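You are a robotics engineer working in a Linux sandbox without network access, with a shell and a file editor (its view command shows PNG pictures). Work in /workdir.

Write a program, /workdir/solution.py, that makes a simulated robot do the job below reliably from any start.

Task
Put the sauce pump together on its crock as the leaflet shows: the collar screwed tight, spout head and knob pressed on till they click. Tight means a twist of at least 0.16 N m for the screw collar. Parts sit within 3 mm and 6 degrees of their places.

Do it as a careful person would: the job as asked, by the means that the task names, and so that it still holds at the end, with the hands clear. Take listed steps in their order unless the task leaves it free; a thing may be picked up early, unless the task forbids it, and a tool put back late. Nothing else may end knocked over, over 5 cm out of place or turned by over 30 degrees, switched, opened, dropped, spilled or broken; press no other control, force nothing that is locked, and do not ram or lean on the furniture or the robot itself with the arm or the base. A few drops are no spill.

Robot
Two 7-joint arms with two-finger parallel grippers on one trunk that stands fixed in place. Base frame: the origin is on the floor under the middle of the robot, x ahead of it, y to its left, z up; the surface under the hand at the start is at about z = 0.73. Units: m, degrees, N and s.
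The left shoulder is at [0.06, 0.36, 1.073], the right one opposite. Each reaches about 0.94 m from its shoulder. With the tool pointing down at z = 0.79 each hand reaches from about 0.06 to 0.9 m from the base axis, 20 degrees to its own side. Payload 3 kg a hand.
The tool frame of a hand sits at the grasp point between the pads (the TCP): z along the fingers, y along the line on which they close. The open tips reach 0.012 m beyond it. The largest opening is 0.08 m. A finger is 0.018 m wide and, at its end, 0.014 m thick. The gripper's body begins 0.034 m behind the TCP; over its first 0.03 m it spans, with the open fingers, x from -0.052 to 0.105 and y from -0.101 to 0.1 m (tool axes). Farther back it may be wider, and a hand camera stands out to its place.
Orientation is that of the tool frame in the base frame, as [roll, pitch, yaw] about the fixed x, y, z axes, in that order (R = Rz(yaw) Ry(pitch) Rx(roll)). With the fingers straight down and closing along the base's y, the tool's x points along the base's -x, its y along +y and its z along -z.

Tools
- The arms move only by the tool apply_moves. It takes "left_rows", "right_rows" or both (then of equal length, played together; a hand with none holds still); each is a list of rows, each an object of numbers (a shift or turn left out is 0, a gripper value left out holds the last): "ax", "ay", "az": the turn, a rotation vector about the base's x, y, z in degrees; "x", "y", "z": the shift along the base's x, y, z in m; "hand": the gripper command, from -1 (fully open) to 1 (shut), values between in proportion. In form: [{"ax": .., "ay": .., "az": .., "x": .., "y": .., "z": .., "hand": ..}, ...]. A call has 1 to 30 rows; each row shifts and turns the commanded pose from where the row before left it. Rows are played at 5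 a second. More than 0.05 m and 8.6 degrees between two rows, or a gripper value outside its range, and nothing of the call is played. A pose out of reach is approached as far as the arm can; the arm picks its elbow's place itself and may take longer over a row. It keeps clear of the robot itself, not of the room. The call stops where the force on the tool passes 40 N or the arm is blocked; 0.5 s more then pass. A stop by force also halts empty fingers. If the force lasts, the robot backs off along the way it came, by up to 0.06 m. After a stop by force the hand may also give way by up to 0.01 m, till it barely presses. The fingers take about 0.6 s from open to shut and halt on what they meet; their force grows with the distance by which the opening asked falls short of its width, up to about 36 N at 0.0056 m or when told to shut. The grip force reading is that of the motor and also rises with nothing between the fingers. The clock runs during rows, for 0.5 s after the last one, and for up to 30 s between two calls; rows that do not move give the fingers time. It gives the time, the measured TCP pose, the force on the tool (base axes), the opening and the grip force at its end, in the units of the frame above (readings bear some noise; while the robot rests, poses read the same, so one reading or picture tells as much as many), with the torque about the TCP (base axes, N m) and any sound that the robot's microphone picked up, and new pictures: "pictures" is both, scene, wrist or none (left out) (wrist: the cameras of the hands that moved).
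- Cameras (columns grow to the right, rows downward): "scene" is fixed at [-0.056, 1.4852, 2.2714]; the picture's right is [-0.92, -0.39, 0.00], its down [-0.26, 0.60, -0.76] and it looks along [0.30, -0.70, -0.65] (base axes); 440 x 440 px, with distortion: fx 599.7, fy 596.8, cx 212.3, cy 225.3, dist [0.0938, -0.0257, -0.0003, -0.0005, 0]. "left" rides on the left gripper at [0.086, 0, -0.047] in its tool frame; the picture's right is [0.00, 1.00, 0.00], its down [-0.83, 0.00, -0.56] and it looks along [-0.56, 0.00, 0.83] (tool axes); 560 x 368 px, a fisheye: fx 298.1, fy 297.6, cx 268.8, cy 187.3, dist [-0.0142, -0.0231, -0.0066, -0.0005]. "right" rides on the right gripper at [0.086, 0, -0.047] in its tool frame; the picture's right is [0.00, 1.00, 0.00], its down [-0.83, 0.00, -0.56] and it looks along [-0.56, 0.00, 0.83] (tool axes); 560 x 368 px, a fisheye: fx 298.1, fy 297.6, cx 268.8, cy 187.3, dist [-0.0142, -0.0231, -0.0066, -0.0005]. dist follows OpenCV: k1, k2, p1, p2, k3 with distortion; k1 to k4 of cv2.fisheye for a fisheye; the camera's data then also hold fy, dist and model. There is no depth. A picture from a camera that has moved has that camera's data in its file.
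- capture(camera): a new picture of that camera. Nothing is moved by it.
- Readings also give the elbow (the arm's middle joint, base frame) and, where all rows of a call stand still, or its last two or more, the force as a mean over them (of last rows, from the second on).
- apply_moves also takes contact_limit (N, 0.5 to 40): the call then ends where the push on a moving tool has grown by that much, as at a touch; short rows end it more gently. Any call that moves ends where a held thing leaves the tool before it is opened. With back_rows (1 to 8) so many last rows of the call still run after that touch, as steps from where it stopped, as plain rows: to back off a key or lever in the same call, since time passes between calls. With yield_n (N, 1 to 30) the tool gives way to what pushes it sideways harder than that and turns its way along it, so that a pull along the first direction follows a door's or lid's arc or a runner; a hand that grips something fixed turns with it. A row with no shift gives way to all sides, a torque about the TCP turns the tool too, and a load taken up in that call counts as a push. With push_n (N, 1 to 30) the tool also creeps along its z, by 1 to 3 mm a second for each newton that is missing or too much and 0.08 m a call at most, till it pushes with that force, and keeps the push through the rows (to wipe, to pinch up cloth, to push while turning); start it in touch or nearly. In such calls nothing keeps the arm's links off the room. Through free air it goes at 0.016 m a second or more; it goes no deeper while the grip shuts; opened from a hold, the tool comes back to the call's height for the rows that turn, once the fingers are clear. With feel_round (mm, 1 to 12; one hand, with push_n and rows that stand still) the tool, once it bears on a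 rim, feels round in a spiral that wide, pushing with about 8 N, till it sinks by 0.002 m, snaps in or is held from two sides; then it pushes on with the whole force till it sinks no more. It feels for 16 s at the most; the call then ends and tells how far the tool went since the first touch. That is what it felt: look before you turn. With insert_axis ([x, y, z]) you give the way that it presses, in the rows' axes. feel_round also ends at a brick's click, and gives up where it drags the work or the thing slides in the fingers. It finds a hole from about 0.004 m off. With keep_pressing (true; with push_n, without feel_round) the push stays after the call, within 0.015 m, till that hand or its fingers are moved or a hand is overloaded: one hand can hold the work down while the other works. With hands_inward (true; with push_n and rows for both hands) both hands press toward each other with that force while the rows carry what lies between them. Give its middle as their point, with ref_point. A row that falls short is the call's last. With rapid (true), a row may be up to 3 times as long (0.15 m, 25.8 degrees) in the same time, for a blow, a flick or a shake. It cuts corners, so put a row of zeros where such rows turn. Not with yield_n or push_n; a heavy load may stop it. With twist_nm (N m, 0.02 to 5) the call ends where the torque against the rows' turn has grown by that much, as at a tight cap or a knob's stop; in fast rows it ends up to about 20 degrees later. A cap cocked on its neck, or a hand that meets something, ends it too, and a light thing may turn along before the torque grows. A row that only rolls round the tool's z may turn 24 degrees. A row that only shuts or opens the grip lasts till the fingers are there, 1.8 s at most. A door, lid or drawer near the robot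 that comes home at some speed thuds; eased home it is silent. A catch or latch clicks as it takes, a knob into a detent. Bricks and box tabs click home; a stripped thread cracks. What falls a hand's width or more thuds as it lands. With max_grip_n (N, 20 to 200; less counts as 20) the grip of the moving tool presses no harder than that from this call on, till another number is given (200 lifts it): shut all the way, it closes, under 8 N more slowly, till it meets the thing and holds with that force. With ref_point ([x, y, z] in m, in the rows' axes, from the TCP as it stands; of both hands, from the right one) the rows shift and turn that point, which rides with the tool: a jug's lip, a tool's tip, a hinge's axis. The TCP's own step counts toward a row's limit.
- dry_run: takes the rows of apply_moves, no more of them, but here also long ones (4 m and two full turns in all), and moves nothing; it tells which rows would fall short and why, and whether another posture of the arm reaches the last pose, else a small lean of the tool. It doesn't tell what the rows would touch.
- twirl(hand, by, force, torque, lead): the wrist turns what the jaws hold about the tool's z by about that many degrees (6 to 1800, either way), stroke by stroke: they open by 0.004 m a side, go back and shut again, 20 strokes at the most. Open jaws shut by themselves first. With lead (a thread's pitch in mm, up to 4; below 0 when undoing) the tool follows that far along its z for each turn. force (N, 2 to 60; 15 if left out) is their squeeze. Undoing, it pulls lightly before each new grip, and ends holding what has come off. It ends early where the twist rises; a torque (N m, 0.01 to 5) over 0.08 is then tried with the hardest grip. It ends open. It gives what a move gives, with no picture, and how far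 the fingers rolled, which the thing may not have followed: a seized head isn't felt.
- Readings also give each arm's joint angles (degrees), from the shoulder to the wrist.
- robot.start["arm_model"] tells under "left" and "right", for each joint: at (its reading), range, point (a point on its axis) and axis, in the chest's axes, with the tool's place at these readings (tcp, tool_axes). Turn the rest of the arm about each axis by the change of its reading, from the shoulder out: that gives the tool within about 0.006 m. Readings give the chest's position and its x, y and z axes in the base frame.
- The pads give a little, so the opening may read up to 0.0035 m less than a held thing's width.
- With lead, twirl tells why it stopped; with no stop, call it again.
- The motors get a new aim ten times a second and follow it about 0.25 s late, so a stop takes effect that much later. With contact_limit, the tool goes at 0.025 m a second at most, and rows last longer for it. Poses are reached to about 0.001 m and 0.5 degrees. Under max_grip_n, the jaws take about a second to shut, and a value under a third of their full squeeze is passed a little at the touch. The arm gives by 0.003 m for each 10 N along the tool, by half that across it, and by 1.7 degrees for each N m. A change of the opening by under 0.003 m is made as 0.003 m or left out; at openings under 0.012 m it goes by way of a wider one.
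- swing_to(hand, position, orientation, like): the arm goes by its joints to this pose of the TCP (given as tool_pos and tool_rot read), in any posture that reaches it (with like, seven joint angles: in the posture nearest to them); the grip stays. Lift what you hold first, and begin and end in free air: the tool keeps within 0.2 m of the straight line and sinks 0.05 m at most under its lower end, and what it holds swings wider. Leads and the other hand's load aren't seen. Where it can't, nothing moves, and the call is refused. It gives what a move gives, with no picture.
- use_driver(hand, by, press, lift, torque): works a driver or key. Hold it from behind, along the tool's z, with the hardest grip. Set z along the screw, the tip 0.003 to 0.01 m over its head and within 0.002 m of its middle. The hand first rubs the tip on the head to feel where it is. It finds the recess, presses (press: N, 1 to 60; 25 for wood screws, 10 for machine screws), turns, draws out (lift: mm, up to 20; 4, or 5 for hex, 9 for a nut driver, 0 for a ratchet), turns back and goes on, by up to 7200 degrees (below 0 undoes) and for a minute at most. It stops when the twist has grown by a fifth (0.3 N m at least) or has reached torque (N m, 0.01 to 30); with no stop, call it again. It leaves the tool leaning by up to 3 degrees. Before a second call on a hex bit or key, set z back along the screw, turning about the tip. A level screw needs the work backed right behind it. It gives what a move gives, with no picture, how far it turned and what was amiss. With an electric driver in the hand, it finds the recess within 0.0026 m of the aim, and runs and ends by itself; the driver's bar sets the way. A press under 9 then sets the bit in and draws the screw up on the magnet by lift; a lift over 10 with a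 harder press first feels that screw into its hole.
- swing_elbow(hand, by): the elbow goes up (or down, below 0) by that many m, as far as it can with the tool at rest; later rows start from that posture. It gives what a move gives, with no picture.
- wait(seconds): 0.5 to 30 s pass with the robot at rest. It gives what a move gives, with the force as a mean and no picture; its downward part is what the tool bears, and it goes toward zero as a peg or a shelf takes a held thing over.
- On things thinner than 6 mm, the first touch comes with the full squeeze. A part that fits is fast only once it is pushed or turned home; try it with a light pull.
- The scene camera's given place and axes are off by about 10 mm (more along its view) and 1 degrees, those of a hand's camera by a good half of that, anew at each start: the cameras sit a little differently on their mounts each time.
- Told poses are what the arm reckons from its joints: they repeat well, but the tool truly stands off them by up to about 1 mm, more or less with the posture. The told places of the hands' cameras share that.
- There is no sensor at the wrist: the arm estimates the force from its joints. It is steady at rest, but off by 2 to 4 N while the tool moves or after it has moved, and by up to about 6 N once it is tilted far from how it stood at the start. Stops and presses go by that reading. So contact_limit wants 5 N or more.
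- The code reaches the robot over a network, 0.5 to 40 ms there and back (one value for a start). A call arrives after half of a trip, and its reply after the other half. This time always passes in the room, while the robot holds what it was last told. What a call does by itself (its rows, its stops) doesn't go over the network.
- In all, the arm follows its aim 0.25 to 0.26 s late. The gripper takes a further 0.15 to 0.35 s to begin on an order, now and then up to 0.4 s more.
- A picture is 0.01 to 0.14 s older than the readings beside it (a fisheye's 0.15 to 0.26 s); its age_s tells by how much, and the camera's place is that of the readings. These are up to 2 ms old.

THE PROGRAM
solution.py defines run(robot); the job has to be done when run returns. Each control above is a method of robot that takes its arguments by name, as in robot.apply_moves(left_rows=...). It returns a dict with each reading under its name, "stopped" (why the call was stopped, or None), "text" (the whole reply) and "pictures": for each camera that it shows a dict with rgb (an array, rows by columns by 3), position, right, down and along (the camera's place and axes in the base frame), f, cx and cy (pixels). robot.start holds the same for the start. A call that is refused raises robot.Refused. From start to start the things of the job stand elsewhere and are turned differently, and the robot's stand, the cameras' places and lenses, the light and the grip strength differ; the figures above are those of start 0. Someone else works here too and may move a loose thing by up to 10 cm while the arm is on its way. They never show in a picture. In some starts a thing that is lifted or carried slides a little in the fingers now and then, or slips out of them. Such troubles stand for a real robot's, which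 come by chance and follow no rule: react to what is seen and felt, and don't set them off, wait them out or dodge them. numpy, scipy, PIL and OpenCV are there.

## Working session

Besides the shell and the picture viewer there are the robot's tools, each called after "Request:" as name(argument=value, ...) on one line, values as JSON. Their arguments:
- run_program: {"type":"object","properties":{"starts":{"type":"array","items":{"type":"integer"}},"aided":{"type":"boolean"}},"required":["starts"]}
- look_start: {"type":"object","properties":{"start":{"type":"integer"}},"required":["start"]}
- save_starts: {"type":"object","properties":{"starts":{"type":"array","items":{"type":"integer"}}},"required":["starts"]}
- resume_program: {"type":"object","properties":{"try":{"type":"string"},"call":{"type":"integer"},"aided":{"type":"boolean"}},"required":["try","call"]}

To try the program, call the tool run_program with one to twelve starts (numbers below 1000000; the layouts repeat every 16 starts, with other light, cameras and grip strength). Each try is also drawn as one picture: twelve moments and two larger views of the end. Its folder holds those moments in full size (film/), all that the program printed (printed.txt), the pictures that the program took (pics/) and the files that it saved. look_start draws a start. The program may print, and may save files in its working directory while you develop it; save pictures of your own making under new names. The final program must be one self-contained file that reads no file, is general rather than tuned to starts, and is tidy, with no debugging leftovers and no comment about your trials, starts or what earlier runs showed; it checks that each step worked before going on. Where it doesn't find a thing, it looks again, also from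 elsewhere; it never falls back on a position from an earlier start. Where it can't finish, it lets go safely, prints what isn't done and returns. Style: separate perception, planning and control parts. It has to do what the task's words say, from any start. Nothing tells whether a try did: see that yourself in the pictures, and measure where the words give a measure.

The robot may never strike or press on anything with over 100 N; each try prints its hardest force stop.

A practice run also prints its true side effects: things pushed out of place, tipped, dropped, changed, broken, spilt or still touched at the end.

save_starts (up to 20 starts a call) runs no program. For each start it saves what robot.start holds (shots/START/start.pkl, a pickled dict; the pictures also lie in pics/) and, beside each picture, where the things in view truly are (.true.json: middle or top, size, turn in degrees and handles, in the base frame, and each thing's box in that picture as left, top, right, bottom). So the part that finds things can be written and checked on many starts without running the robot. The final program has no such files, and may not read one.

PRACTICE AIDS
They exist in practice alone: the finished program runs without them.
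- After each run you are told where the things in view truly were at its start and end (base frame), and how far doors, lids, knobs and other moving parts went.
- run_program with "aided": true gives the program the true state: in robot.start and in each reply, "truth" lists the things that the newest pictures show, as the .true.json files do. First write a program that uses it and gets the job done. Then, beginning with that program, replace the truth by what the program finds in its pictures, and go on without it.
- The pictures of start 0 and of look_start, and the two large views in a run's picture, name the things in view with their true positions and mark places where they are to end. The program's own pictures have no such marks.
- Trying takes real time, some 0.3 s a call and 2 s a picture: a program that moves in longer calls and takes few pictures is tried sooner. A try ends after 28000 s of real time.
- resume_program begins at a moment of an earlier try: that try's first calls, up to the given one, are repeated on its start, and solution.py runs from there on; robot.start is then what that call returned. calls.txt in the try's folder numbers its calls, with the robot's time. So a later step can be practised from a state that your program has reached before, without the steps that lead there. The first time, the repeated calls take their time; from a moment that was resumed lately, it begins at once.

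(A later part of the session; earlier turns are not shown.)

```bash
cd /workdir; ls; wc -l src/*; cat build.sh; cat src/a_head.py src/b_shapes.py
```

```text
__pycache__
build.sh
dev
pics
runs
shots
solution.py
src
start0
view
   35 src/a_head.py
  172 src/b_shapes.py
  251 src/c_perc.py
  233 src/d_find.py
  327 src/e_plan.py
  388 src/f_ctrl.py
   41 src/y_dev.py
 1447 total
#!/bin/bash
# usage: build.sh dev|final
cd /workdir
if [ "$1" = final ]; then cat src/[a-x]_*.py | grep -v '# DEV$' > solution.py; else cat src/[a-y]_*.py > solution.py; fi
python -m py_compile solution.py && wc -l solution.py
"""Puts the sauce pump together on its crock.

The file has four parts: the shapes of the pump's parts, perception (finding and measuring them in
the wrist pictures), planning (grasps that are in reach and clear of other things) and control
(arm motions and the assembly steps). Units are metres, degrees and newtons, in the base frame.
"""
import copy
import itertools
from dataclasses import dataclass, field, replace

import cv2
import numpy as np
from scipy import ndimage
from scipy.spatial.transform import Rotation

TABLE = 0.73
UP = np.array([0.0, 0.0, 1.0])


def turn(axis, degrees):
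    return Rotation.from_euler(axis, degrees, degrees=True).as_matrix()


def unit(v):
    return v / (np.linalg.norm(v, axis=-1, keepdims=True) + 1e-12)


def heading(v):
    return float(np.degrees(np.arctan2(v[1], v[0])))


def wrap(degrees):
    return (degrees + 180.0) % 360.0 - 180.0


# ======================================================================================
# Shapes of the parts, each in its own frame: z along its axis, from its underside
# ======================================================================================

@dataclass(frozen=True)
class Shape:
    """A body of revolution, with an optional dome or spout (along x)."""
    name: str
    tubes: tuple = ()       # (inner radius, outer radius, bottom, top)
    dome: tuple = None      # ellipsoid: (radius, height of the middle, half height)
    spout: tuple = None     # (radius, (x, z) of the root, (x, z) of the bend)
    tint: tuple = (-0.08, 0.14)     # range of how much redder than the table it looks

    @property
    def hull(self):
        """Cylinders (radius, bottom, top) that together enclose the body of revolution."""
        pieces = [tube[1:] for tube in self.tubes]
        if self.dome:
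            radius, middle, half = self.dome
            pieces.append((radius, middle - half, middle + half))
        return pieces

    @property
    def radius(self):
        return max(piece[0] for piece in self.hull)

    @property
    def height(self):
        return max(piece[2] for piece in self.hull)

    def hides(self, eye, points, skin=0.0004):
        """Tells for each point whether the tubes lie between it and the eye."""
        ray = eye - points
        a = ray[:, 0] ** 2 + ray[:, 1] ** 2 + 1e-12
        b = points[:, 0] * ray[:, 0] + points[:, 1] * ray[:, 1]
        c = points[:, 0] ** 2 + points[:, 1] ** 2
        rise = np.where(np.abs(ray[:, 2]) < 1e-9, 1e-9, ray[:, 2])
        hidden = np.zeros(len(points), bool)
        for inner, outer, bottom, top in self.tubes:
            t0, t1 = (bottom + skin - points[:, 2]) / rise, (top - skin - points[:, 2]) / rise
            square = b * b - a * (c - (outer - skin) ** 2)
            root = np.sqrt(np.maximum(square, 0.0))
            enter = np.maximum(np.maximum(np.minimum(t0, t1), (-b - root) / a), 0.0)
            leave = np.minimum(np.minimum(np.maximum(t0, t1), (-b + root) / a), 1.0)
            widest = np.maximum(c + enter * (2 * b + a * enter), c + leave * (2 * b + a * leave))
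            hidden |= (square > 0) & (leave > enter) & ((inner == 0) | (widest > (inner + skin) ** 2))
        return hidden

    def outline(self, eye, step, round_only=False):
        """Points and tangents of the edges seen from the eye, about a step apart."""
        curves = []
        for inner, outer, bottom, top in self.tubes:
            rims = [(outer, bottom), (outer, top)] + [(inner, bottom), (inner, top)] * (inner > 0)
            curves += [_circle(z * UP, np.diag([r, r, 0.0])[:2], step) for r, z in rims if self._is_rim(r, z)]
            curves += _flanks(bottom * UP, top * UP, outer, eye, step)
        if self.dome:
            curves.append(_dome_edge(*self.dome, eye, step))
        if self.spout and not round_only:
            radius, root, bend = self.spout
            curves += _flanks(np.insert(root, 1, 0.0), np.insert(bend, 1, 0.0), radius, eye, step)
        self.__dict__['_ids'] = np.concatenate([np.full(len(c[0]), i) for i, c in enumerate(curves)])  # DEV
        points, tangents = (np.concatenate(column) for column in zip(*curves))
        seen = ~self.hides(eye, points)
        self.__dict__['_ids'] = self._ids[seen]  # DEV
        return points[seen], tangents[seen]

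    def _is_rim(self, r, z, near=0.0003):
        """Tells whether the profile has an outward corner at this radius and height."""
        if self.dome and abs(z - self.dome[1]) < near:
            return False
        corners = itertools.product((r - near, r + near), (z - near, z + near))
        return sum(any(a < x < b and c < y < d for a, b, c, d in self.tubes) for x, y in corners) == 1


def _circle(centre, axes, step):
    count = int(np.clip(2 * np.pi * np.linalg.norm(axes[0]) / step, 8, 120))
    angle = np.linspace(0, 2 * np.pi, count, endpoint=False)
    cos, sin = np.cos(angle)[:, None], np.sin(angle)[:, None]
    return centre + cos * axes[0] + sin * axes[1], unit(cos * axes[1] - sin * axes[0])


def _flanks(start, end, radius, eye, step):
    """The two straight silhouette lines of a cylinder."""
    along = unit(end - start)
    across = eye - start - along * np.dot(eye - start, along)
    distance = max(np.linalg.norm(across), 1e-6)
    seen_length = np.linalg.norm(end - start) * distance / np.linalg.norm(eye - (start + end) / 2)
    count = int(round(seen_length / step)) if distance > 1.2 * radius else 0
    cos = min(radius / distance, 1.0)
    spine = start + (end - start) * ((np.arange(count) + 0.5) / max(count, 1))[:, None]
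    front, side = across / distance, np.cross(along, across / distance)
    return [(spine + radius * (cos * front + sign * np.sqrt(1 - cos ** 2) * side), np.tile(along, (count, 1)))
            for sign in (-1, 1)]


def _dome_edge(radius, middle, half, eye, step):
    scale = np.array([radius, radius, half])
    sight = (eye - middle * UP) / scale
    distance = np.linalg.norm(sight)
    first = unit(np.cross(sight, UP + 1e-4))
    axes = np.array([first, np.cross(sight / distance, first)]) * np.sqrt(1 - distance ** -2) * scale
    return _circle(middle * UP + sight / distance ** 2 * scale, axes, step)


CROCK = Shape("crock", tubes=((0.047, 0.053, 0.008, 0.105), (0.0, 0.053, 0.0035, 0.008)), tint=(0.08, 0.35))
LID = Shape("lid", tubes=((0.017, 0.054, 0.008, 0.009), (0.017, 0.020, 0.009, 0.0275),
                          (0.043, 0.0455, 0.0, 0.008)))
BARREL = Shape("barrel", tubes=((0.0137, 0.016, 0.001, 0.1115), (0.0137, 0.0195, 0.1115, 0.113),
                                (0.0137, 0.016, 0.113, 0.127)), tint=(-0.04, 0.20))
BALL = Shape("ball", dome=(0.009, 0.009, 0.009))
SPRING = Shape("spring", tubes=((0.0108, 0.0125, 0.0, 0.060),))
PLUNGER = Shape("plunger", tubes=((0.0, 0.0125, 0.0015, 0.015), (0.0, 0.006, 0.015, 0.076),
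                                  (0.0, 0.0045, 0.076, 0.088)))
COLLAR = Shape("collar", tubes=((0.0063, 0.0248, 0.001, 0.035),))
HEAD = Shape("spout head", tubes=((0.0, 0.017, 0.0, 0.026), (0.0, 0.0045, 0.026, 0.034)),
             spout=(0.0045, (0.019, 0.021), (0.078, 0.015)))
KNOB = Shape("knob", tubes=((0.0, 0.0195, 0.0, 0.014),), dome=(0.0195, 0.014, 0.006), tint=(0.15, 0.80))
SHAPES = (COLLAR, KNOB, BARREL, LID, HEAD, PLUNGER, SPRING, BALL)    # the most distinct first


@dataclass
class Body:
    """A part at a pose."""
    shape: Shape
    pos: np.ndarray
    rot: np.ndarray = field(default_factory=lambda: np.eye(3))

    @property
    def axis(self):
        return self.rot[:, 2]

    def at(self, height):
        return self.pos + height * self.axis

    def local(self, points):
        return (points - self.pos) @ self.rot

    def outline(self, eye, step, round_only=False):
        points, tangents = self.shape.outline(self.local(eye), step, round_only)
        return self.pos + points @ self.rot.T, tangents @ self.rot.T

    def hides(self, eye, points):
        return self.shape.hides(self.local(eye), self.local(points))

    def shifted(self, shift):
        return Body(self.shape, self.pos + shift, self.rot)

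    def spun(self, degrees):
        return Body(self.shape, self.pos, self.rot @ turn("z", degrees))

    def turned(self, rotation, pivot):
        return Body(self.shape, pivot + rotation @ (self.pos - pivot), rotation @ self.rot)

    def beads(self):
        """Discs (middle, radius) strung along the axis and the spout, to stand in for the volume."""
        beads = [(self.at(z), radius, self.axis) for radius, bottom, top in self.shape.hull
                 for z in np.linspace(bottom, top, 2 + int((top - bottom) / 0.004))]
        if self.shape.spout:
            radius, root, bend = self.shape.spout
            beads += [(self.pos + self.rot @ [x, 0.0, z], radius, self.rot[:, 0])
                      for x, z in np.linspace(root, np.add(bend, [radius, 0.0]), 20)]
        return beads

    def surface(self):
        """Points on the body's outside, a few millimetres apart."""
        rings = []
        for middle, radius, normal in self.beads():
            first = unit(np.cross(normal, self.rot[:, 1]))
            rings.append(_circle(middle, radius * np.array([first, np.cross(normal, first)]), 0.004)[0])
        return np.concatenate(rings)
```

```bash
cd /workdir; cat src/c_perc.py
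```

```text
# ======================================================================================
# Perception
# ======================================================================================

PAD_MIDDLE = np.array([0.0, 0.0, 0.005])


def finger_boxes(opening):
    """The two fingers as boxes ((x0, x1), (y0, y1), (z0, z1)) in the tool frame."""
    half = opening / 2
    sizes = ((0.009, 0.015, -0.010, 0.012), (0.010, 0.022, -0.020, -0.010), (0.011, 0.027, -0.034, -0.020))
    return [((-x, x), (sign * half, sign * (half + thick)), (z0, z1))
            for sign in (-1, 1) for x, thick, z0, z1 in sizes]


@dataclass
class Mount:
    """How a wrist camera truly sits: shift and turn (radians) from its told place, in its own axes."""
    error: np.ndarray = field(default_factory=lambda: np.zeros(6))
    spread: np.ndarray = field(default_factory=lambda: np.array([0.005] * 3 + [0.015] * 3))
    table_hue: np.ndarray = None


class View:
    """One wrist picture, with its camera and the edge field that the shapes are matched against."""

    def __init__(self, picture, mount, tool_pos, tool_rot, opening):
        self.mount, self.tool_pos, self.tool_rot, self.opening = mount, tool_pos, tool_rot, opening
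        self.told_eye = np.array(picture["position"], float)
        self.told_axes = Rotation.from_matrix([picture[k] for k in ("right", "down", "along")]).as_matrix()
        self.focal = np.array([picture["f"], picture["fy"]], np.float32)
        self.centre = np.array([picture["cx"], picture["cy"]], np.float32)
        self.lens = [float(k) for k in picture["dist"]]
        self.rgb = cv2.GaussianBlur(np.asarray(picture["rgb"], np.float32), (0, 0), 0.8)
        self.tone = np.sqrt(self.rgb + 4)
        red, green, blue = np.log(cv2.GaussianBlur(self.rgb, (0, 0), 0.8) + 8).transpose(2, 0, 1)
        self.hue = np.dstack([green - (red + blue) / 2, red - blue])
        gx, gy = (cv2.Scharr(self.tone, -1, *order) / 32 for order in ((1, 0), (0, 1)))
        xx, yy, xy = (cv2.GaussianBlur(p.sum(2), (0, 0), 0.6) for p in (gx * gx, gy * gy, gx * gy))
        self.faint = max(0.10, 2.5 * float(np.sqrt(np.percentile(xx + yy, 30))))
        self.directions = np.dstack([xx - yy, 2 * xy]) / (xx + yy + self.faint ** 2)[..., None]
        self.update()

    def update(self):
        """Takes over the mount's present calibration."""
        self.eye = self.told_eye + self.mount.error[:3] @ self.told_axes
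        self.axes = Rotation.from_rotvec(self.mount.error[3:]).as_matrix().T @ self.told_axes
        rows, columns = np.indices(self.rgb.shape[:2])
        usable = (np.hypot(columns - self.centre[0], rows - self.centre[1]) < 280) & (rows < 335)
        usable = np.pad(usable[2:-2, 2:-2], 2).astype(np.uint8)
        margin = 0.001 + self.mount.spread[:3].max()
        for box in finger_boxes(self.opening):
            corners = itertools.product(*[(min(side) - margin, max(side) + margin) for side in box])
            self.blank(usable, self.tool_pos + np.array(list(corners)) @ self.tool_rot.T)
        self.usable = usable

    def blank(self, mask, points):
        cv2.fillConvexPoly(mask, cv2.convexHull(np.round(self.project(points)).astype(np.int32)), 0)

    def project(self, points):
        q = (points - self.eye.astype(points.dtype)) @ self.axes.T.astype(points.dtype)
        r = np.hypot(q[..., 0], q[..., 1]) + 1e-9
        angle = np.minimum(np.arctan2(r, q[..., 2]), 1.3)
        a2, (k1, k2, k3, k4) = angle * angle, self.lens
        scale = angle * (1 + a2 * (k1 + a2 * (k2 + a2 * (k3 + a2 * k4)))) / r
        return q[..., :2] * scale[..., None] * self.focal + self.centre

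    def edges_of(self, body, pixels_apart, round_only=False, hiders=()):
        """The body's visible edge points, with their pixels and their normals in the picture."""
        step = pixels_apart * np.linalg.norm(body.at(body.shape.height / 2) - self.eye) / self.focal[0]
        points, tangents = body.outline(self.eye, step, round_only)
        self._ids = body.shape._ids  # DEV
        for other in hiders:
            if other is not body:
                seen = ~other.hides(self.eye, points)
                points, tangents = points[seen], tangents[seen]
                self._ids = self._ids[seen]  # DEV
        pixels = self.project(points)
        along = unit(self.project(points + 1e-4 * tangents) - pixels)
        return points, pixels, along[:, ::-1] * [1, -1]

    def field(self, covered=()):
        """Edge directions and a weight for each pixel, without those that the given bodies cover."""
        usable = self.usable.copy()
        for body in covered:
            for piece in body.shape.hull:
                self.blank(usable, Body(Shape("", tubes=((0.0,) + piece,)), body.pos, body.rot).surface())
        return np.dstack([self.directions, np.ones_like(usable)]) * usable[..., None]


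def sample(image, pixels, mode=cv2.INTER_LINEAR):
    """The image's values at an array of pixels with two leading dimensions; zero outside."""
    return cv2.remap(image, np.ascontiguousarray(pixels, np.float32), None, mode)


def votes(body, views, fields, shifts, pixels_apart=3, round_only=False, hiders=()):
    """Per view and shift of the body: the edge points that the picture bears out, and those it can judge."""
    agreeing, judged = np.zeros((2, len(views), len(shifts)))
    for i, (view, edge_field) in enumerate(zip(views, fields)):
        points, _, normals = view.edges_of(body, pixels_apart, round_only, hiders)
        if len(points):
            seen = sample(edge_field, view.project((points + shifts[:, None]).astype(np.float32)))
            agreeing[i] = seen[..., 0] @ (normals[:, 0] ** 2 - normals[:, 1] ** 2)
            agreeing[i] += seen[..., 1] @ (2 * normals.prod(1))
            judged[i] = 0.92 * seen[..., 2].sum(1) + 0.08 * len(points)
    return agreeing, judged


def match(body, views, fields=None, shifts=np.zeros((1, 3)), **options):
    """For each shift of the body, how well its edges agree with the pictures (0 to 1)."""
    agreeing, judged = votes(body, views, fields or [view.field() for view in views], shifts, **options)
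    return agreeing.sum(0) / (judged.sum(0) + 1)


def scan(body, views, fields, area, slack=0.0, round_only=False, cell=0.003, tile=20):
    """Tries the body all over an area ((x0, x1), (y0, y1)); gives the best places with their scores."""
    xs, ys = (np.arange(low, high, cell) for low, high in area)
    agreeing, judged = np.zeros((2, len(views), len(xs), len(ys)))
    for i, j in itertools.product(range(0, len(xs), tile), range(0, len(ys), tile)):
        grid = np.stack(np.meshgrid(xs[i:i + tile], ys[j:j + tile], body.pos[2], indexing="ij"), -1)[:, :, 0]
        middle = Body(body.shape, grid.mean((0, 1)), body.rot)
        counts = votes(middle, views, fields, grid.reshape(-1, 3) - middle.pos, 6, round_only)
        for total, count in zip((agreeing, judged), counts):
            total[:, i:i + tile, j:j + tile] = count.reshape(len(views), *grid.shape[:2])
    if slack:
        width = 1 + 2 * round(slack / cell)
        agreeing = ndimage.uniform_filter(ndimage.maximum_filter(agreeing, (1, width, width)), (1, width, width))
    score = agreeing.sum(0) / (judged.sum(0) + 1)
    peaks = np.argwhere(score == ndimage.maximum_filter(score, 7))
    peaks = sorted(peaks, key=lambda peak: -score[tuple(peak)])[:6]
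    return [(score[i, j], Body(body.shape, np.array([xs[i], ys[j], body.pos[2]]), body.rot)) for i, j in peaks]


def edge_offsets(view, body, reach, hiders):
    """Searches across the body's edges for the picture's; gives the points, normals and offsets found."""
    points, pixels, normals = view.edges_of(body, 3, hiders=hiders)
    if not len(points):
        return points, normals, np.zeros(0), 0
    steps = np.arange(-reach - 0.5, reach + 0.6, 0.25)
    lines = pixels[:, None] + steps[:, None] * normals[:, None]
    across, along = 0.6 * normals[:, None], 0.6 * normals[:, None, ::-1] * [1, -1]

    def change(offset):
        ahead, behind = (sample(view.tone, lines + s * offset, cv2.INTER_CUBIC) for s in (1, -1))
        return np.linalg.norm(ahead - behind, axis=2) / 1.2

    slope, skew = change(across), change(along)
    before, here, after = slope[:, :-2], slope[:, 1:-1], slope[:, 2:]
    merit = (here >= before) * (here > after) * (here > view.faint) * (here > 1.5 * skew[:, 1:-1])
    merit = merit * np.sqrt(here) * np.exp(-0.7 * (steps[1:-1] / reach) ** 2)
    pick = (np.arange(len(points)), merit.argmax(1))
    bend = before[pick] - 2 * here[pick] + after[pick] - 1e-9
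    offsets = steps[1:-1][pick[1]] + 0.125 * (before[pick] - after[pick]) / bend
    judged = sample(view.usable, lines, cv2.INTER_NEAREST).min(1) > 0
    found = judged & (merit[pick] > 0)
    view._ids = view._ids[found]  # DEV
    return points[found], normals[found], offsets[found], judged.sum()


def quality(body, views, hiders=()):
    """The share of the body's visible edges that lie sharply on edges of the pictures."""
    results = [edge_offsets(view, body, 2, hiders) for view in views]
    return sum(np.exp(-(r[2] / 1.1) ** 2).sum() for r in results) / (sum(r[3] for r in results) + 10)


def warmth(body, views, hiders=()):
    """How much redder than the table the body looks."""
    values = []
    for view in views:
        points = np.array([middle for middle, _, _ in body.beads()])
        points = points[~np.any([other.hides(view.eye, points) for other in hiders if other is not body]
                                + [np.zeros(len(points), bool)], 0)]
        if len(points):
            pixels = view.project(points)[None]
            seen = sample(view.usable, pixels, cv2.INTER_NEAREST) > 0
            values.extend(sample(view.hue, pixels)[seen][:, 1] - view.mount.table_hue[1])
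    return float(np.median(values)) if values else 0.0


@dataclass
class Unknown:
    """A body to be fitted, with how far it may shift and turn (radians) along the given axes."""
    body: Body
    spread: np.ndarray
    axes: np.ndarray = field(default_factory=lambda: np.eye(3))
    pivot: np.ndarray = None


def standing(body, lift=0.0003):
    """A body that may slide and spin on its support."""
    spin = 0.3 if body.shape.spout else 1e-4
    return Unknown(body, np.array([0.02, 0.02, lift, 1e-4, 1e-4, spin]))


def fit(unknowns, views, reaches, hiders=(), calibrate=False):
    """Moves the bodies, and on request the cameras' mounts, till the edges lie on the pictures'."""
    mounts = list({id(view.mount): view.mount for view in views}.values()) if calibrate else []
    spread = np.concatenate([u.spread for u in unknowns] + [m.spread for m in mounts])
    hiders = [u.body for u in unknowns] + list(hiders)
    pivots = [u.body.pos.copy() if u.pivot is None else u.pivot.copy() for u in unknowns]
    moved = np.zeros(len(spread))
    for reach in reaches:
        blocks, offsets = [], []
        for view, (i, unknown) in itertools.product(views, enumerate(unknowns)):
            points, normals, found, _ = edge_offsets(view, unknown.body, reach, hiders)
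            pixels = view.project(points)
            slope = np.stack([((view.project(points + 1e-5 * e) - pixels) * normals).sum(1) / 1e-5
                              for e in np.eye(3)], 1)
            block = np.zeros((len(points), len(spread)))
            block[:, 6 * i:6 * i + 6] = np.hstack([slope @ unknown.axes,
                                                   np.cross(points - pivots[i], slope) @ unknown.axes])
            for j, mount in enumerate(mounts, len(unknowns)):
                if mount is view.mount:
                    block[:, 6 * j:6 * j + 6] = -np.hstack([slope @ view.axes.T,
                                                            np.cross(points - view.eye, slope) @ view.axes.T])
            blocks.append(block)
            offsets.append(found)
        jacobian, offsets = np.vstack(blocks), np.concatenate(offsets)
        step = np.zeros(len(spread))
        for _ in range(4):
            weight = 0.5 / (1 + ((offsets - jacobian @ step) / max(0.5, reach / 3)) ** 2)
            information = (jacobian.T * weight) @ jacobian + np.diag(spread ** -2)
            step = np.linalg.solve(information, (jacobian.T * weight) @ offsets - moved / spread ** 2)
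        moved += step
        for unknown, pivot, change in zip(unknowns, pivots, step.reshape(-1, 6)):
            shift, rotation = unknown.axes @ change[:3], Rotation.from_rotvec(unknown.axes @ change[3:]).as_matrix()
            after = unknown.body.turned(rotation, pivot).shifted(shift)
            unknown.body.pos, unknown.body.rot = after.pos, after.rot
            pivot += shift
        for mount, change in zip(mounts, step.reshape(-1, 6)[len(unknowns):]):
            mount.error = mount.error + change
        for view in views if calibrate else ():
            view.update()
    return np.sqrt(np.diag(np.linalg.inv(information))).reshape(-1, 6)


def table_grid(area, cell):
    return np.stack(np.meshgrid(*(np.arange(low, high, cell) for low, high in area), TABLE, indexing="ij"), -1)[:, :, 0]


def learn_table_hue(mount, views):
    """The table's colour as this camera sees it: the commonest in the middle of the work area."""
    grid, hues = table_grid(((0.5, 0.8), (-0.22, 0.22)), 0.006), []
    for view in views:
        if view.mount is mount:
            pixels = view.project(grid)
            fair = (sample(view.usable, pixels, cv2.INTER_NEAREST) > 0) & (sample(view.rgb, pixels).max(2) < 248)
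            hues.append(sample(view.hue, pixels)[fair])
    mount.table_hue = np.median(np.vstack(hues), 0)
```

```bash
cd /workdir; cat src/d_find.py
```

```text
WORK_AREA = ((0.42, 0.94), (-0.44, 0.44))
CONE = Shape("cone", tubes=((0.017, 0.020, 0.015, 0.027), (0.053, 0.055, 0.0, 0.001)))
PRESENT = 0.40


def likeness(body, views, others=()):
    """How much the pictures look like this body at this pose: about 0.3 where it isn't, 0.7 where it is."""
    low, high = body.shape.tint
    tint = warmth(body, views, others)
    off_colour = max(low - tint, tint - high, 0.0)
    return (match(body, views, hiders=others)[0] + quality(body, views, others)) / 2 - 1.5 * off_colour


def columns(bodies):
    """Upright columns (x, y, radius, top) that stand on the table and together cover the bodies."""
    tops = {}
    for middle, radius, normal in itertools.chain.from_iterable(body.beads() for body in bodies):
        key = (round(middle[0], 3), round(middle[1], 3), radius)
        tops[key] = max(tops.get(key, 0.0), middle[2] + radius * np.hypot(*normal[:2]))
    return np.array([key + (top,) for key, top in tops.items()]).reshape(-1, 4)


def gap(points, solids):
    """How far each point is from the nearest of the columns; below zero inside."""
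    aside = np.hypot(points[:, :1] - solids[:, 0], points[:, 1:2] - solids[:, 1]) - solids[:, 2]
    above = points[:, 2:] - solids[:, 3]
    outside = np.hypot(np.maximum(aside, 0.0), np.maximum(above, 0.0))
    return (outside + np.minimum(np.maximum(aside, above), 0.0)).min(1, initial=1.0)


def find_standing(shape, views, others, area=WORK_AREA):
    """The likeliest place of a part that stands on the table, with its likeness."""
    fields, solids = [view.field(others) for view in views], columns(others)
    found = [(0.0, None)]
    for _, body in scan(Body(shape, TABLE * UP), views, fields, area, round_only=True):
        if shape.spout:
            body = max((body.spun(a) for a in range(0, 360, 5)),
                       key=lambda spun: match(spun, views, fields, pixels_apart=6)[0])
        fit([standing(body)], views, (3, 2, 1.5), others)
        score = likeness(body, views, others)
        if shape is LID and measure_standing(Body(CONE, body.pos), views, others)[0] > score:
            continue
        if gap(body.pos[None], solids)[0] > 0.005:
            found.append((score, body))
    trace("cands", shape.name, [round(float(s), 2) for s, _ in sorted(found, key=lambda f: -f[0])[:3]])  # DEV
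    return max(found, key=lambda candidate: candidate[0])


def best_shift(body, views, hiders, radius, cell=0.0015):
    """The level shift within a radius that brings the body's edges best onto the pictures'."""
    steps = np.arange(-radius, radius + cell / 2, cell)
    shifts = np.array([[x, y, 0.0] for x in steps for y in steps])
    score = match(body, views, None, shifts, pixels_apart=5, hiders=hiders)
    return shifts[np.argmax(score - 3 * np.linalg.norm(shifts, axis=1))]


def measure_standing(body, views, others):
    """A closer measurement of a part on the table that is about where it was, with its likeness."""
    body = body.shifted(best_shift(body, views, others, 0.009))
    fit([standing(body, 0.0005)], views, (4, 3, 2, 1.5), others)
    return likeness(body, views, others), body


def measure_held(body, view, others):
    """Measures a part between the fingers, which may have slid or swung there, with its likeness."""
    pads, edge_field = view.tool_pos + view.tool_rot @ PAD_MIDDLE, [view.field()]
    slides = np.array([[x, 0.0, z] for x in np.arange(-8, 9) for z in np.arange(-6, 17)]) / 1000
    tries = []
    for swing in range(-30, 31, 3) if body.shape.tubes else [0]:
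        swung = body.turned(view.tool_rot @ turn("y", swing) @ view.tool_rot.T, pads)
        score = match(swung, [view], edge_field, slides @ view.tool_rot.T, pixels_apart=5)
        score -= 8 * np.hypot(2 * slides[:, 0], slides[:, 2]) + 0.004 * abs(swing)
        tries.append((score.max(), swung.shifted(view.tool_rot @ slides[score.argmax()])))
    body = max(tries, key=lambda attempt: attempt[0])[1]
    spread = [0.0005, 0.0003, 0.001, 0.003, 0.02, 0.02 if body.shape.spout else 1e-4]
    fit([Unknown(body, np.array(spread), view.tool_rot, pads)], [view], (3, 2, 1.5), others)
    return likeness(body, [view], others), body


def find_label(crock, views, hiders, half_width=47.5):
    """The heading of the crock's dark label, and how clearly its side edges were seen."""
    angles = np.arange(0, 360, 0.5)
    normals = np.stack([np.cos(np.radians(angles)), np.sin(np.radians(angles)), 0 * angles], 1)
    heights = np.array([0.040, 0.044, 0.055, 0.072, 0.074, 0.026, 0.030, 0.084, 0.090])
    wall = crock.pos + (CROCK.radius + 0.0005) * normals + heights[:, None, None] * UP
    dark, steps, weights = np.zeros((3, len(angles)))
    for view in views:
        pixels = view.project(wall)
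        seen = sample(view.usable, pixels, cv2.INTER_NEAREST) > 0
        for other in hiders:
            seen &= ~other.hides(view.eye, wall.reshape(-1, 3)).reshape(seen.shape)
        facing = (unit(view.eye - wall[2]) * normals).sum(1)
        weight = np.clip(facing - 0.15, 0.0, 0.3) / 0.3 * ndimage.minimum_filter1d(seen.all(0), 9, mode="wrap")
        light = np.log(sample(view.rgb, pixels).mean(2) + 8)
        darkness = np.clip(light[5:].mean(0) - light[:5].mean(0), -0.2, 1.2)
        dark += weight * darkness
        steps += weight * 8 * ndimage.gaussian_filter1d(darkness, 3, order=1, mode="wrap")
        weights += weight
    half = int(2 * half_width)
    cover = ndimage.uniform_filter1d((dark - 0.3 * weights) / (weights + 0.2), 2 * half + 1, mode="wrap")
    steps = steps / np.maximum(weights, 1.0)
    edges = np.roll(steps, half) - np.roll(steps, -half)
    near = np.abs(wrap(angles - angles[cover.argmax()])) < 15
    best = np.argmax(np.where(near, edges, -np.inf))
    return float(wrap(angles[best])), float(edges[best])


class Clutter:
    """Where the table isn't bare, apart from the pump's parts. Such things are taken to be low at
    their edges and to rise inward, like the leaflets."""
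    AREA, CELL, EDGE_HEIGHT = ((0.30, 1.16), (-0.62, 0.62)), 0.004, 0.035

    def __init__(self, views, bodies):
        grid = table_grid(self.AREA, self.CELL)
        free = np.all([self.sees_through(views, bodies, grid + lift * UP) for lift in (0.0, 0.025)], 0)
        free = ndimage.binary_opening(free, iterations=2)
        free |= (gap(grid.reshape(-1, 3), columns(bodies)) < 0.016).reshape(free.shape)
        free |= ~ndimage.binary_opening(~free)
        self.room = ndimage.distance_transform_edt(free) * self.CELL
        free |= (np.cumsum(free, 0) == 0) & free.any(0)
        self.edge = (ndimage.distance_transform_edt(free) - ndimage.distance_transform_edt(~free)) * self.CELL

    @staticmethod
    def sees_through(views, bodies, grid):
        """Tells for each point whether bare table shows there in a fair share of the pictures."""
        bare, seen = np.zeros((2,) + grid.shape[:2])
        for view in views:
            pixels, light = view.project(grid), view.rgb.mean(2)
            visible = sample(view.field(bodies)[..., 2], pixels, cv2.INTER_NEAREST) > 0
            visible &= unit(view.eye - grid)[..., 2] > 0.45
            green = (np.abs(sample(view.hue, pixels) - view.mount.table_hue) < [0.04, 0.08]).all(2)
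            bare += visible & green & (sample(light, pixels) > 0.4 * np.median(light))
            seen += visible
        return bare >= np.maximum(1, 0.4 * seen)

    def lookup(self, values, points):
        cells = (points[:, :2] - [low for low, _ in self.AREA]) / self.CELL
        return ndimage.map_coordinates(values, cells.T, order=1, mode="nearest")

    def nearness(self, points):
        """How far the low points keep from the things, and how deep any point may lie in them."""
        edge, height = self.lookup(self.edge, points), points[:, 2] - TABLE
        depth = np.minimum(self.EDGE_HEIGHT - 1.5 * edge, 0.28) - height
        return edge[height < self.EDGE_HEIGHT].min(initial=1.0), depth[edge < 0].max(initial=0.0)


class Scene:
    """What is known of the table: the pump so far (crock first), the loose parts and the clutter."""

    def __init__(self):
        self.pump, self.loose, self.clutter, self.label = [], {}, None, 0.0

    def bodies(self, without=None):
        return [body for body in self.pump + list(self.loose.values()) if body.shape is not without]

    def fitted(self, shape):
        return next(body for body in self.pump if body.shape is shape)

    def whole_pump(self):
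        """The round parts of the pump so far as one body."""
        crock = self.pump[0]
        tubes = [(inner, outer, bottom + body.pos[2] - crock.pos[2], top + body.pos[2] - crock.pos[2])
                 for body in self.pump for inner, outer, bottom, top in body.shape.tubes]
        return Body(Shape("pump", tubes=tuple(tubes), tint=(-1.0, 1.0)), crock.pos)

    def calibrate(self, views, bodies, reaches):
        fit([standing(body) for body in bodies], views, reaches, calibrate=True)

    def first_calibration(self, views):
        """Finds the two most distinct parts with the cameras as told, and corrects the mounts by them."""
        landmarks = []
        for shape in (CROCK, COLLAR):
            fields = [view.field(landmarks) for view in views]
            landmarks.append(scan(Body(shape, TABLE * UP), views, fields, WORK_AREA, slack=0.009)[0][1])
        self.calibrate(views, landmarks, (12, 10, 8, 6, 4, 3, 2))
        self.pump = landmarks[:1]
        for mount in {id(view.mount): view.mount for view in views}.values():
            mount.spread = np.array([0.001] * 3 + [0.004] * 3)
            learn_table_hue(mount, views)
        for view in views:
            view.update()

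    def take_stock(self, views, shapes):
        """Finds the pump and the given loose parts anew in pictures of the whole table."""
        first = not self.pump
        if first:
            self.first_calibration(views)
        self.loose = {}
        self.find_pump(views, WORK_AREA)
        for shape in (shape for shape in SHAPES if shape in shapes):
            score, body = find_standing(shape, views, self.bodies())
            if score > PRESENT:
                self.loose[shape] = body
                if first:
                    self.calibrate(views, self.bodies(), (4, 3, 2, 1.5))
        if first:
            self.clutter = Clutter(views, self.bodies())

    def find_pump(self, views, area, hiders=()):
        """Searches an area for the pump and measures it; tells its likeness."""
        whole = self.whole_pump()
        _, found = scan(whole, views, [view.field(hiders) for view in views], area)[0]
        self.pump = [body.shifted(found.pos - whole.pos) for body in self.pump]
        return self.measure_pump(views, hiders)

    def measure_pump(self, views, hiders=()):
        """Measures each part of the pump, which is about where it was; tells its likeness."""
        hiders = list(hiders) + list(self.loose.values())
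        whole = self.whole_pump()
        found = whole.shifted(best_shift(whole, views, hiders, 0.009))
        fit([standing(found, 0.0005)], views, (4, 3), hiders)
        pump = [body.shifted((found.pos - whole.pos) * [1, 1, 0]) for body in self.pump]
        spreads = [[0.001, 0.001, 0.0003, 1e-4, 1e-4, 0.1 if body.shape.spout else 1e-4] for body in pump]
        fit([Unknown(body, np.array(spread)) for body, spread in zip(pump, spreads)], views, (3, 2, 1.5), hiders)
        score = likeness(found, views, hiders)
        if score > PRESENT:
            for old, new in zip(self.pump, pump):
                new.pos[2] = old.pos[2]
            self.pump = pump
        return score

    def measure_height(self, shape, views):
        """Measures how high a part of the pump sits, taking it to be centred on the one below."""
        body = self.fitted(shape)
        others = [other for other in self.bodies() if other is not body]
        lifts = np.arange(-0.012, 0.0121, 0.0005)[:, None] * UP
        body.pos = body.pos + lifts[match(body, views, None, lifts, hiders=others).argmax()]
        lifted = body.shifted(0.0)
        fit([Unknown(lifted, np.array([0.0005, 0.0005, 0.003, 1e-4, 1e-4, 1e-4]))], views, (2, 1.5), others)
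        body.pos[2] = lifted.pos[2]
        return body.pos[2]
```

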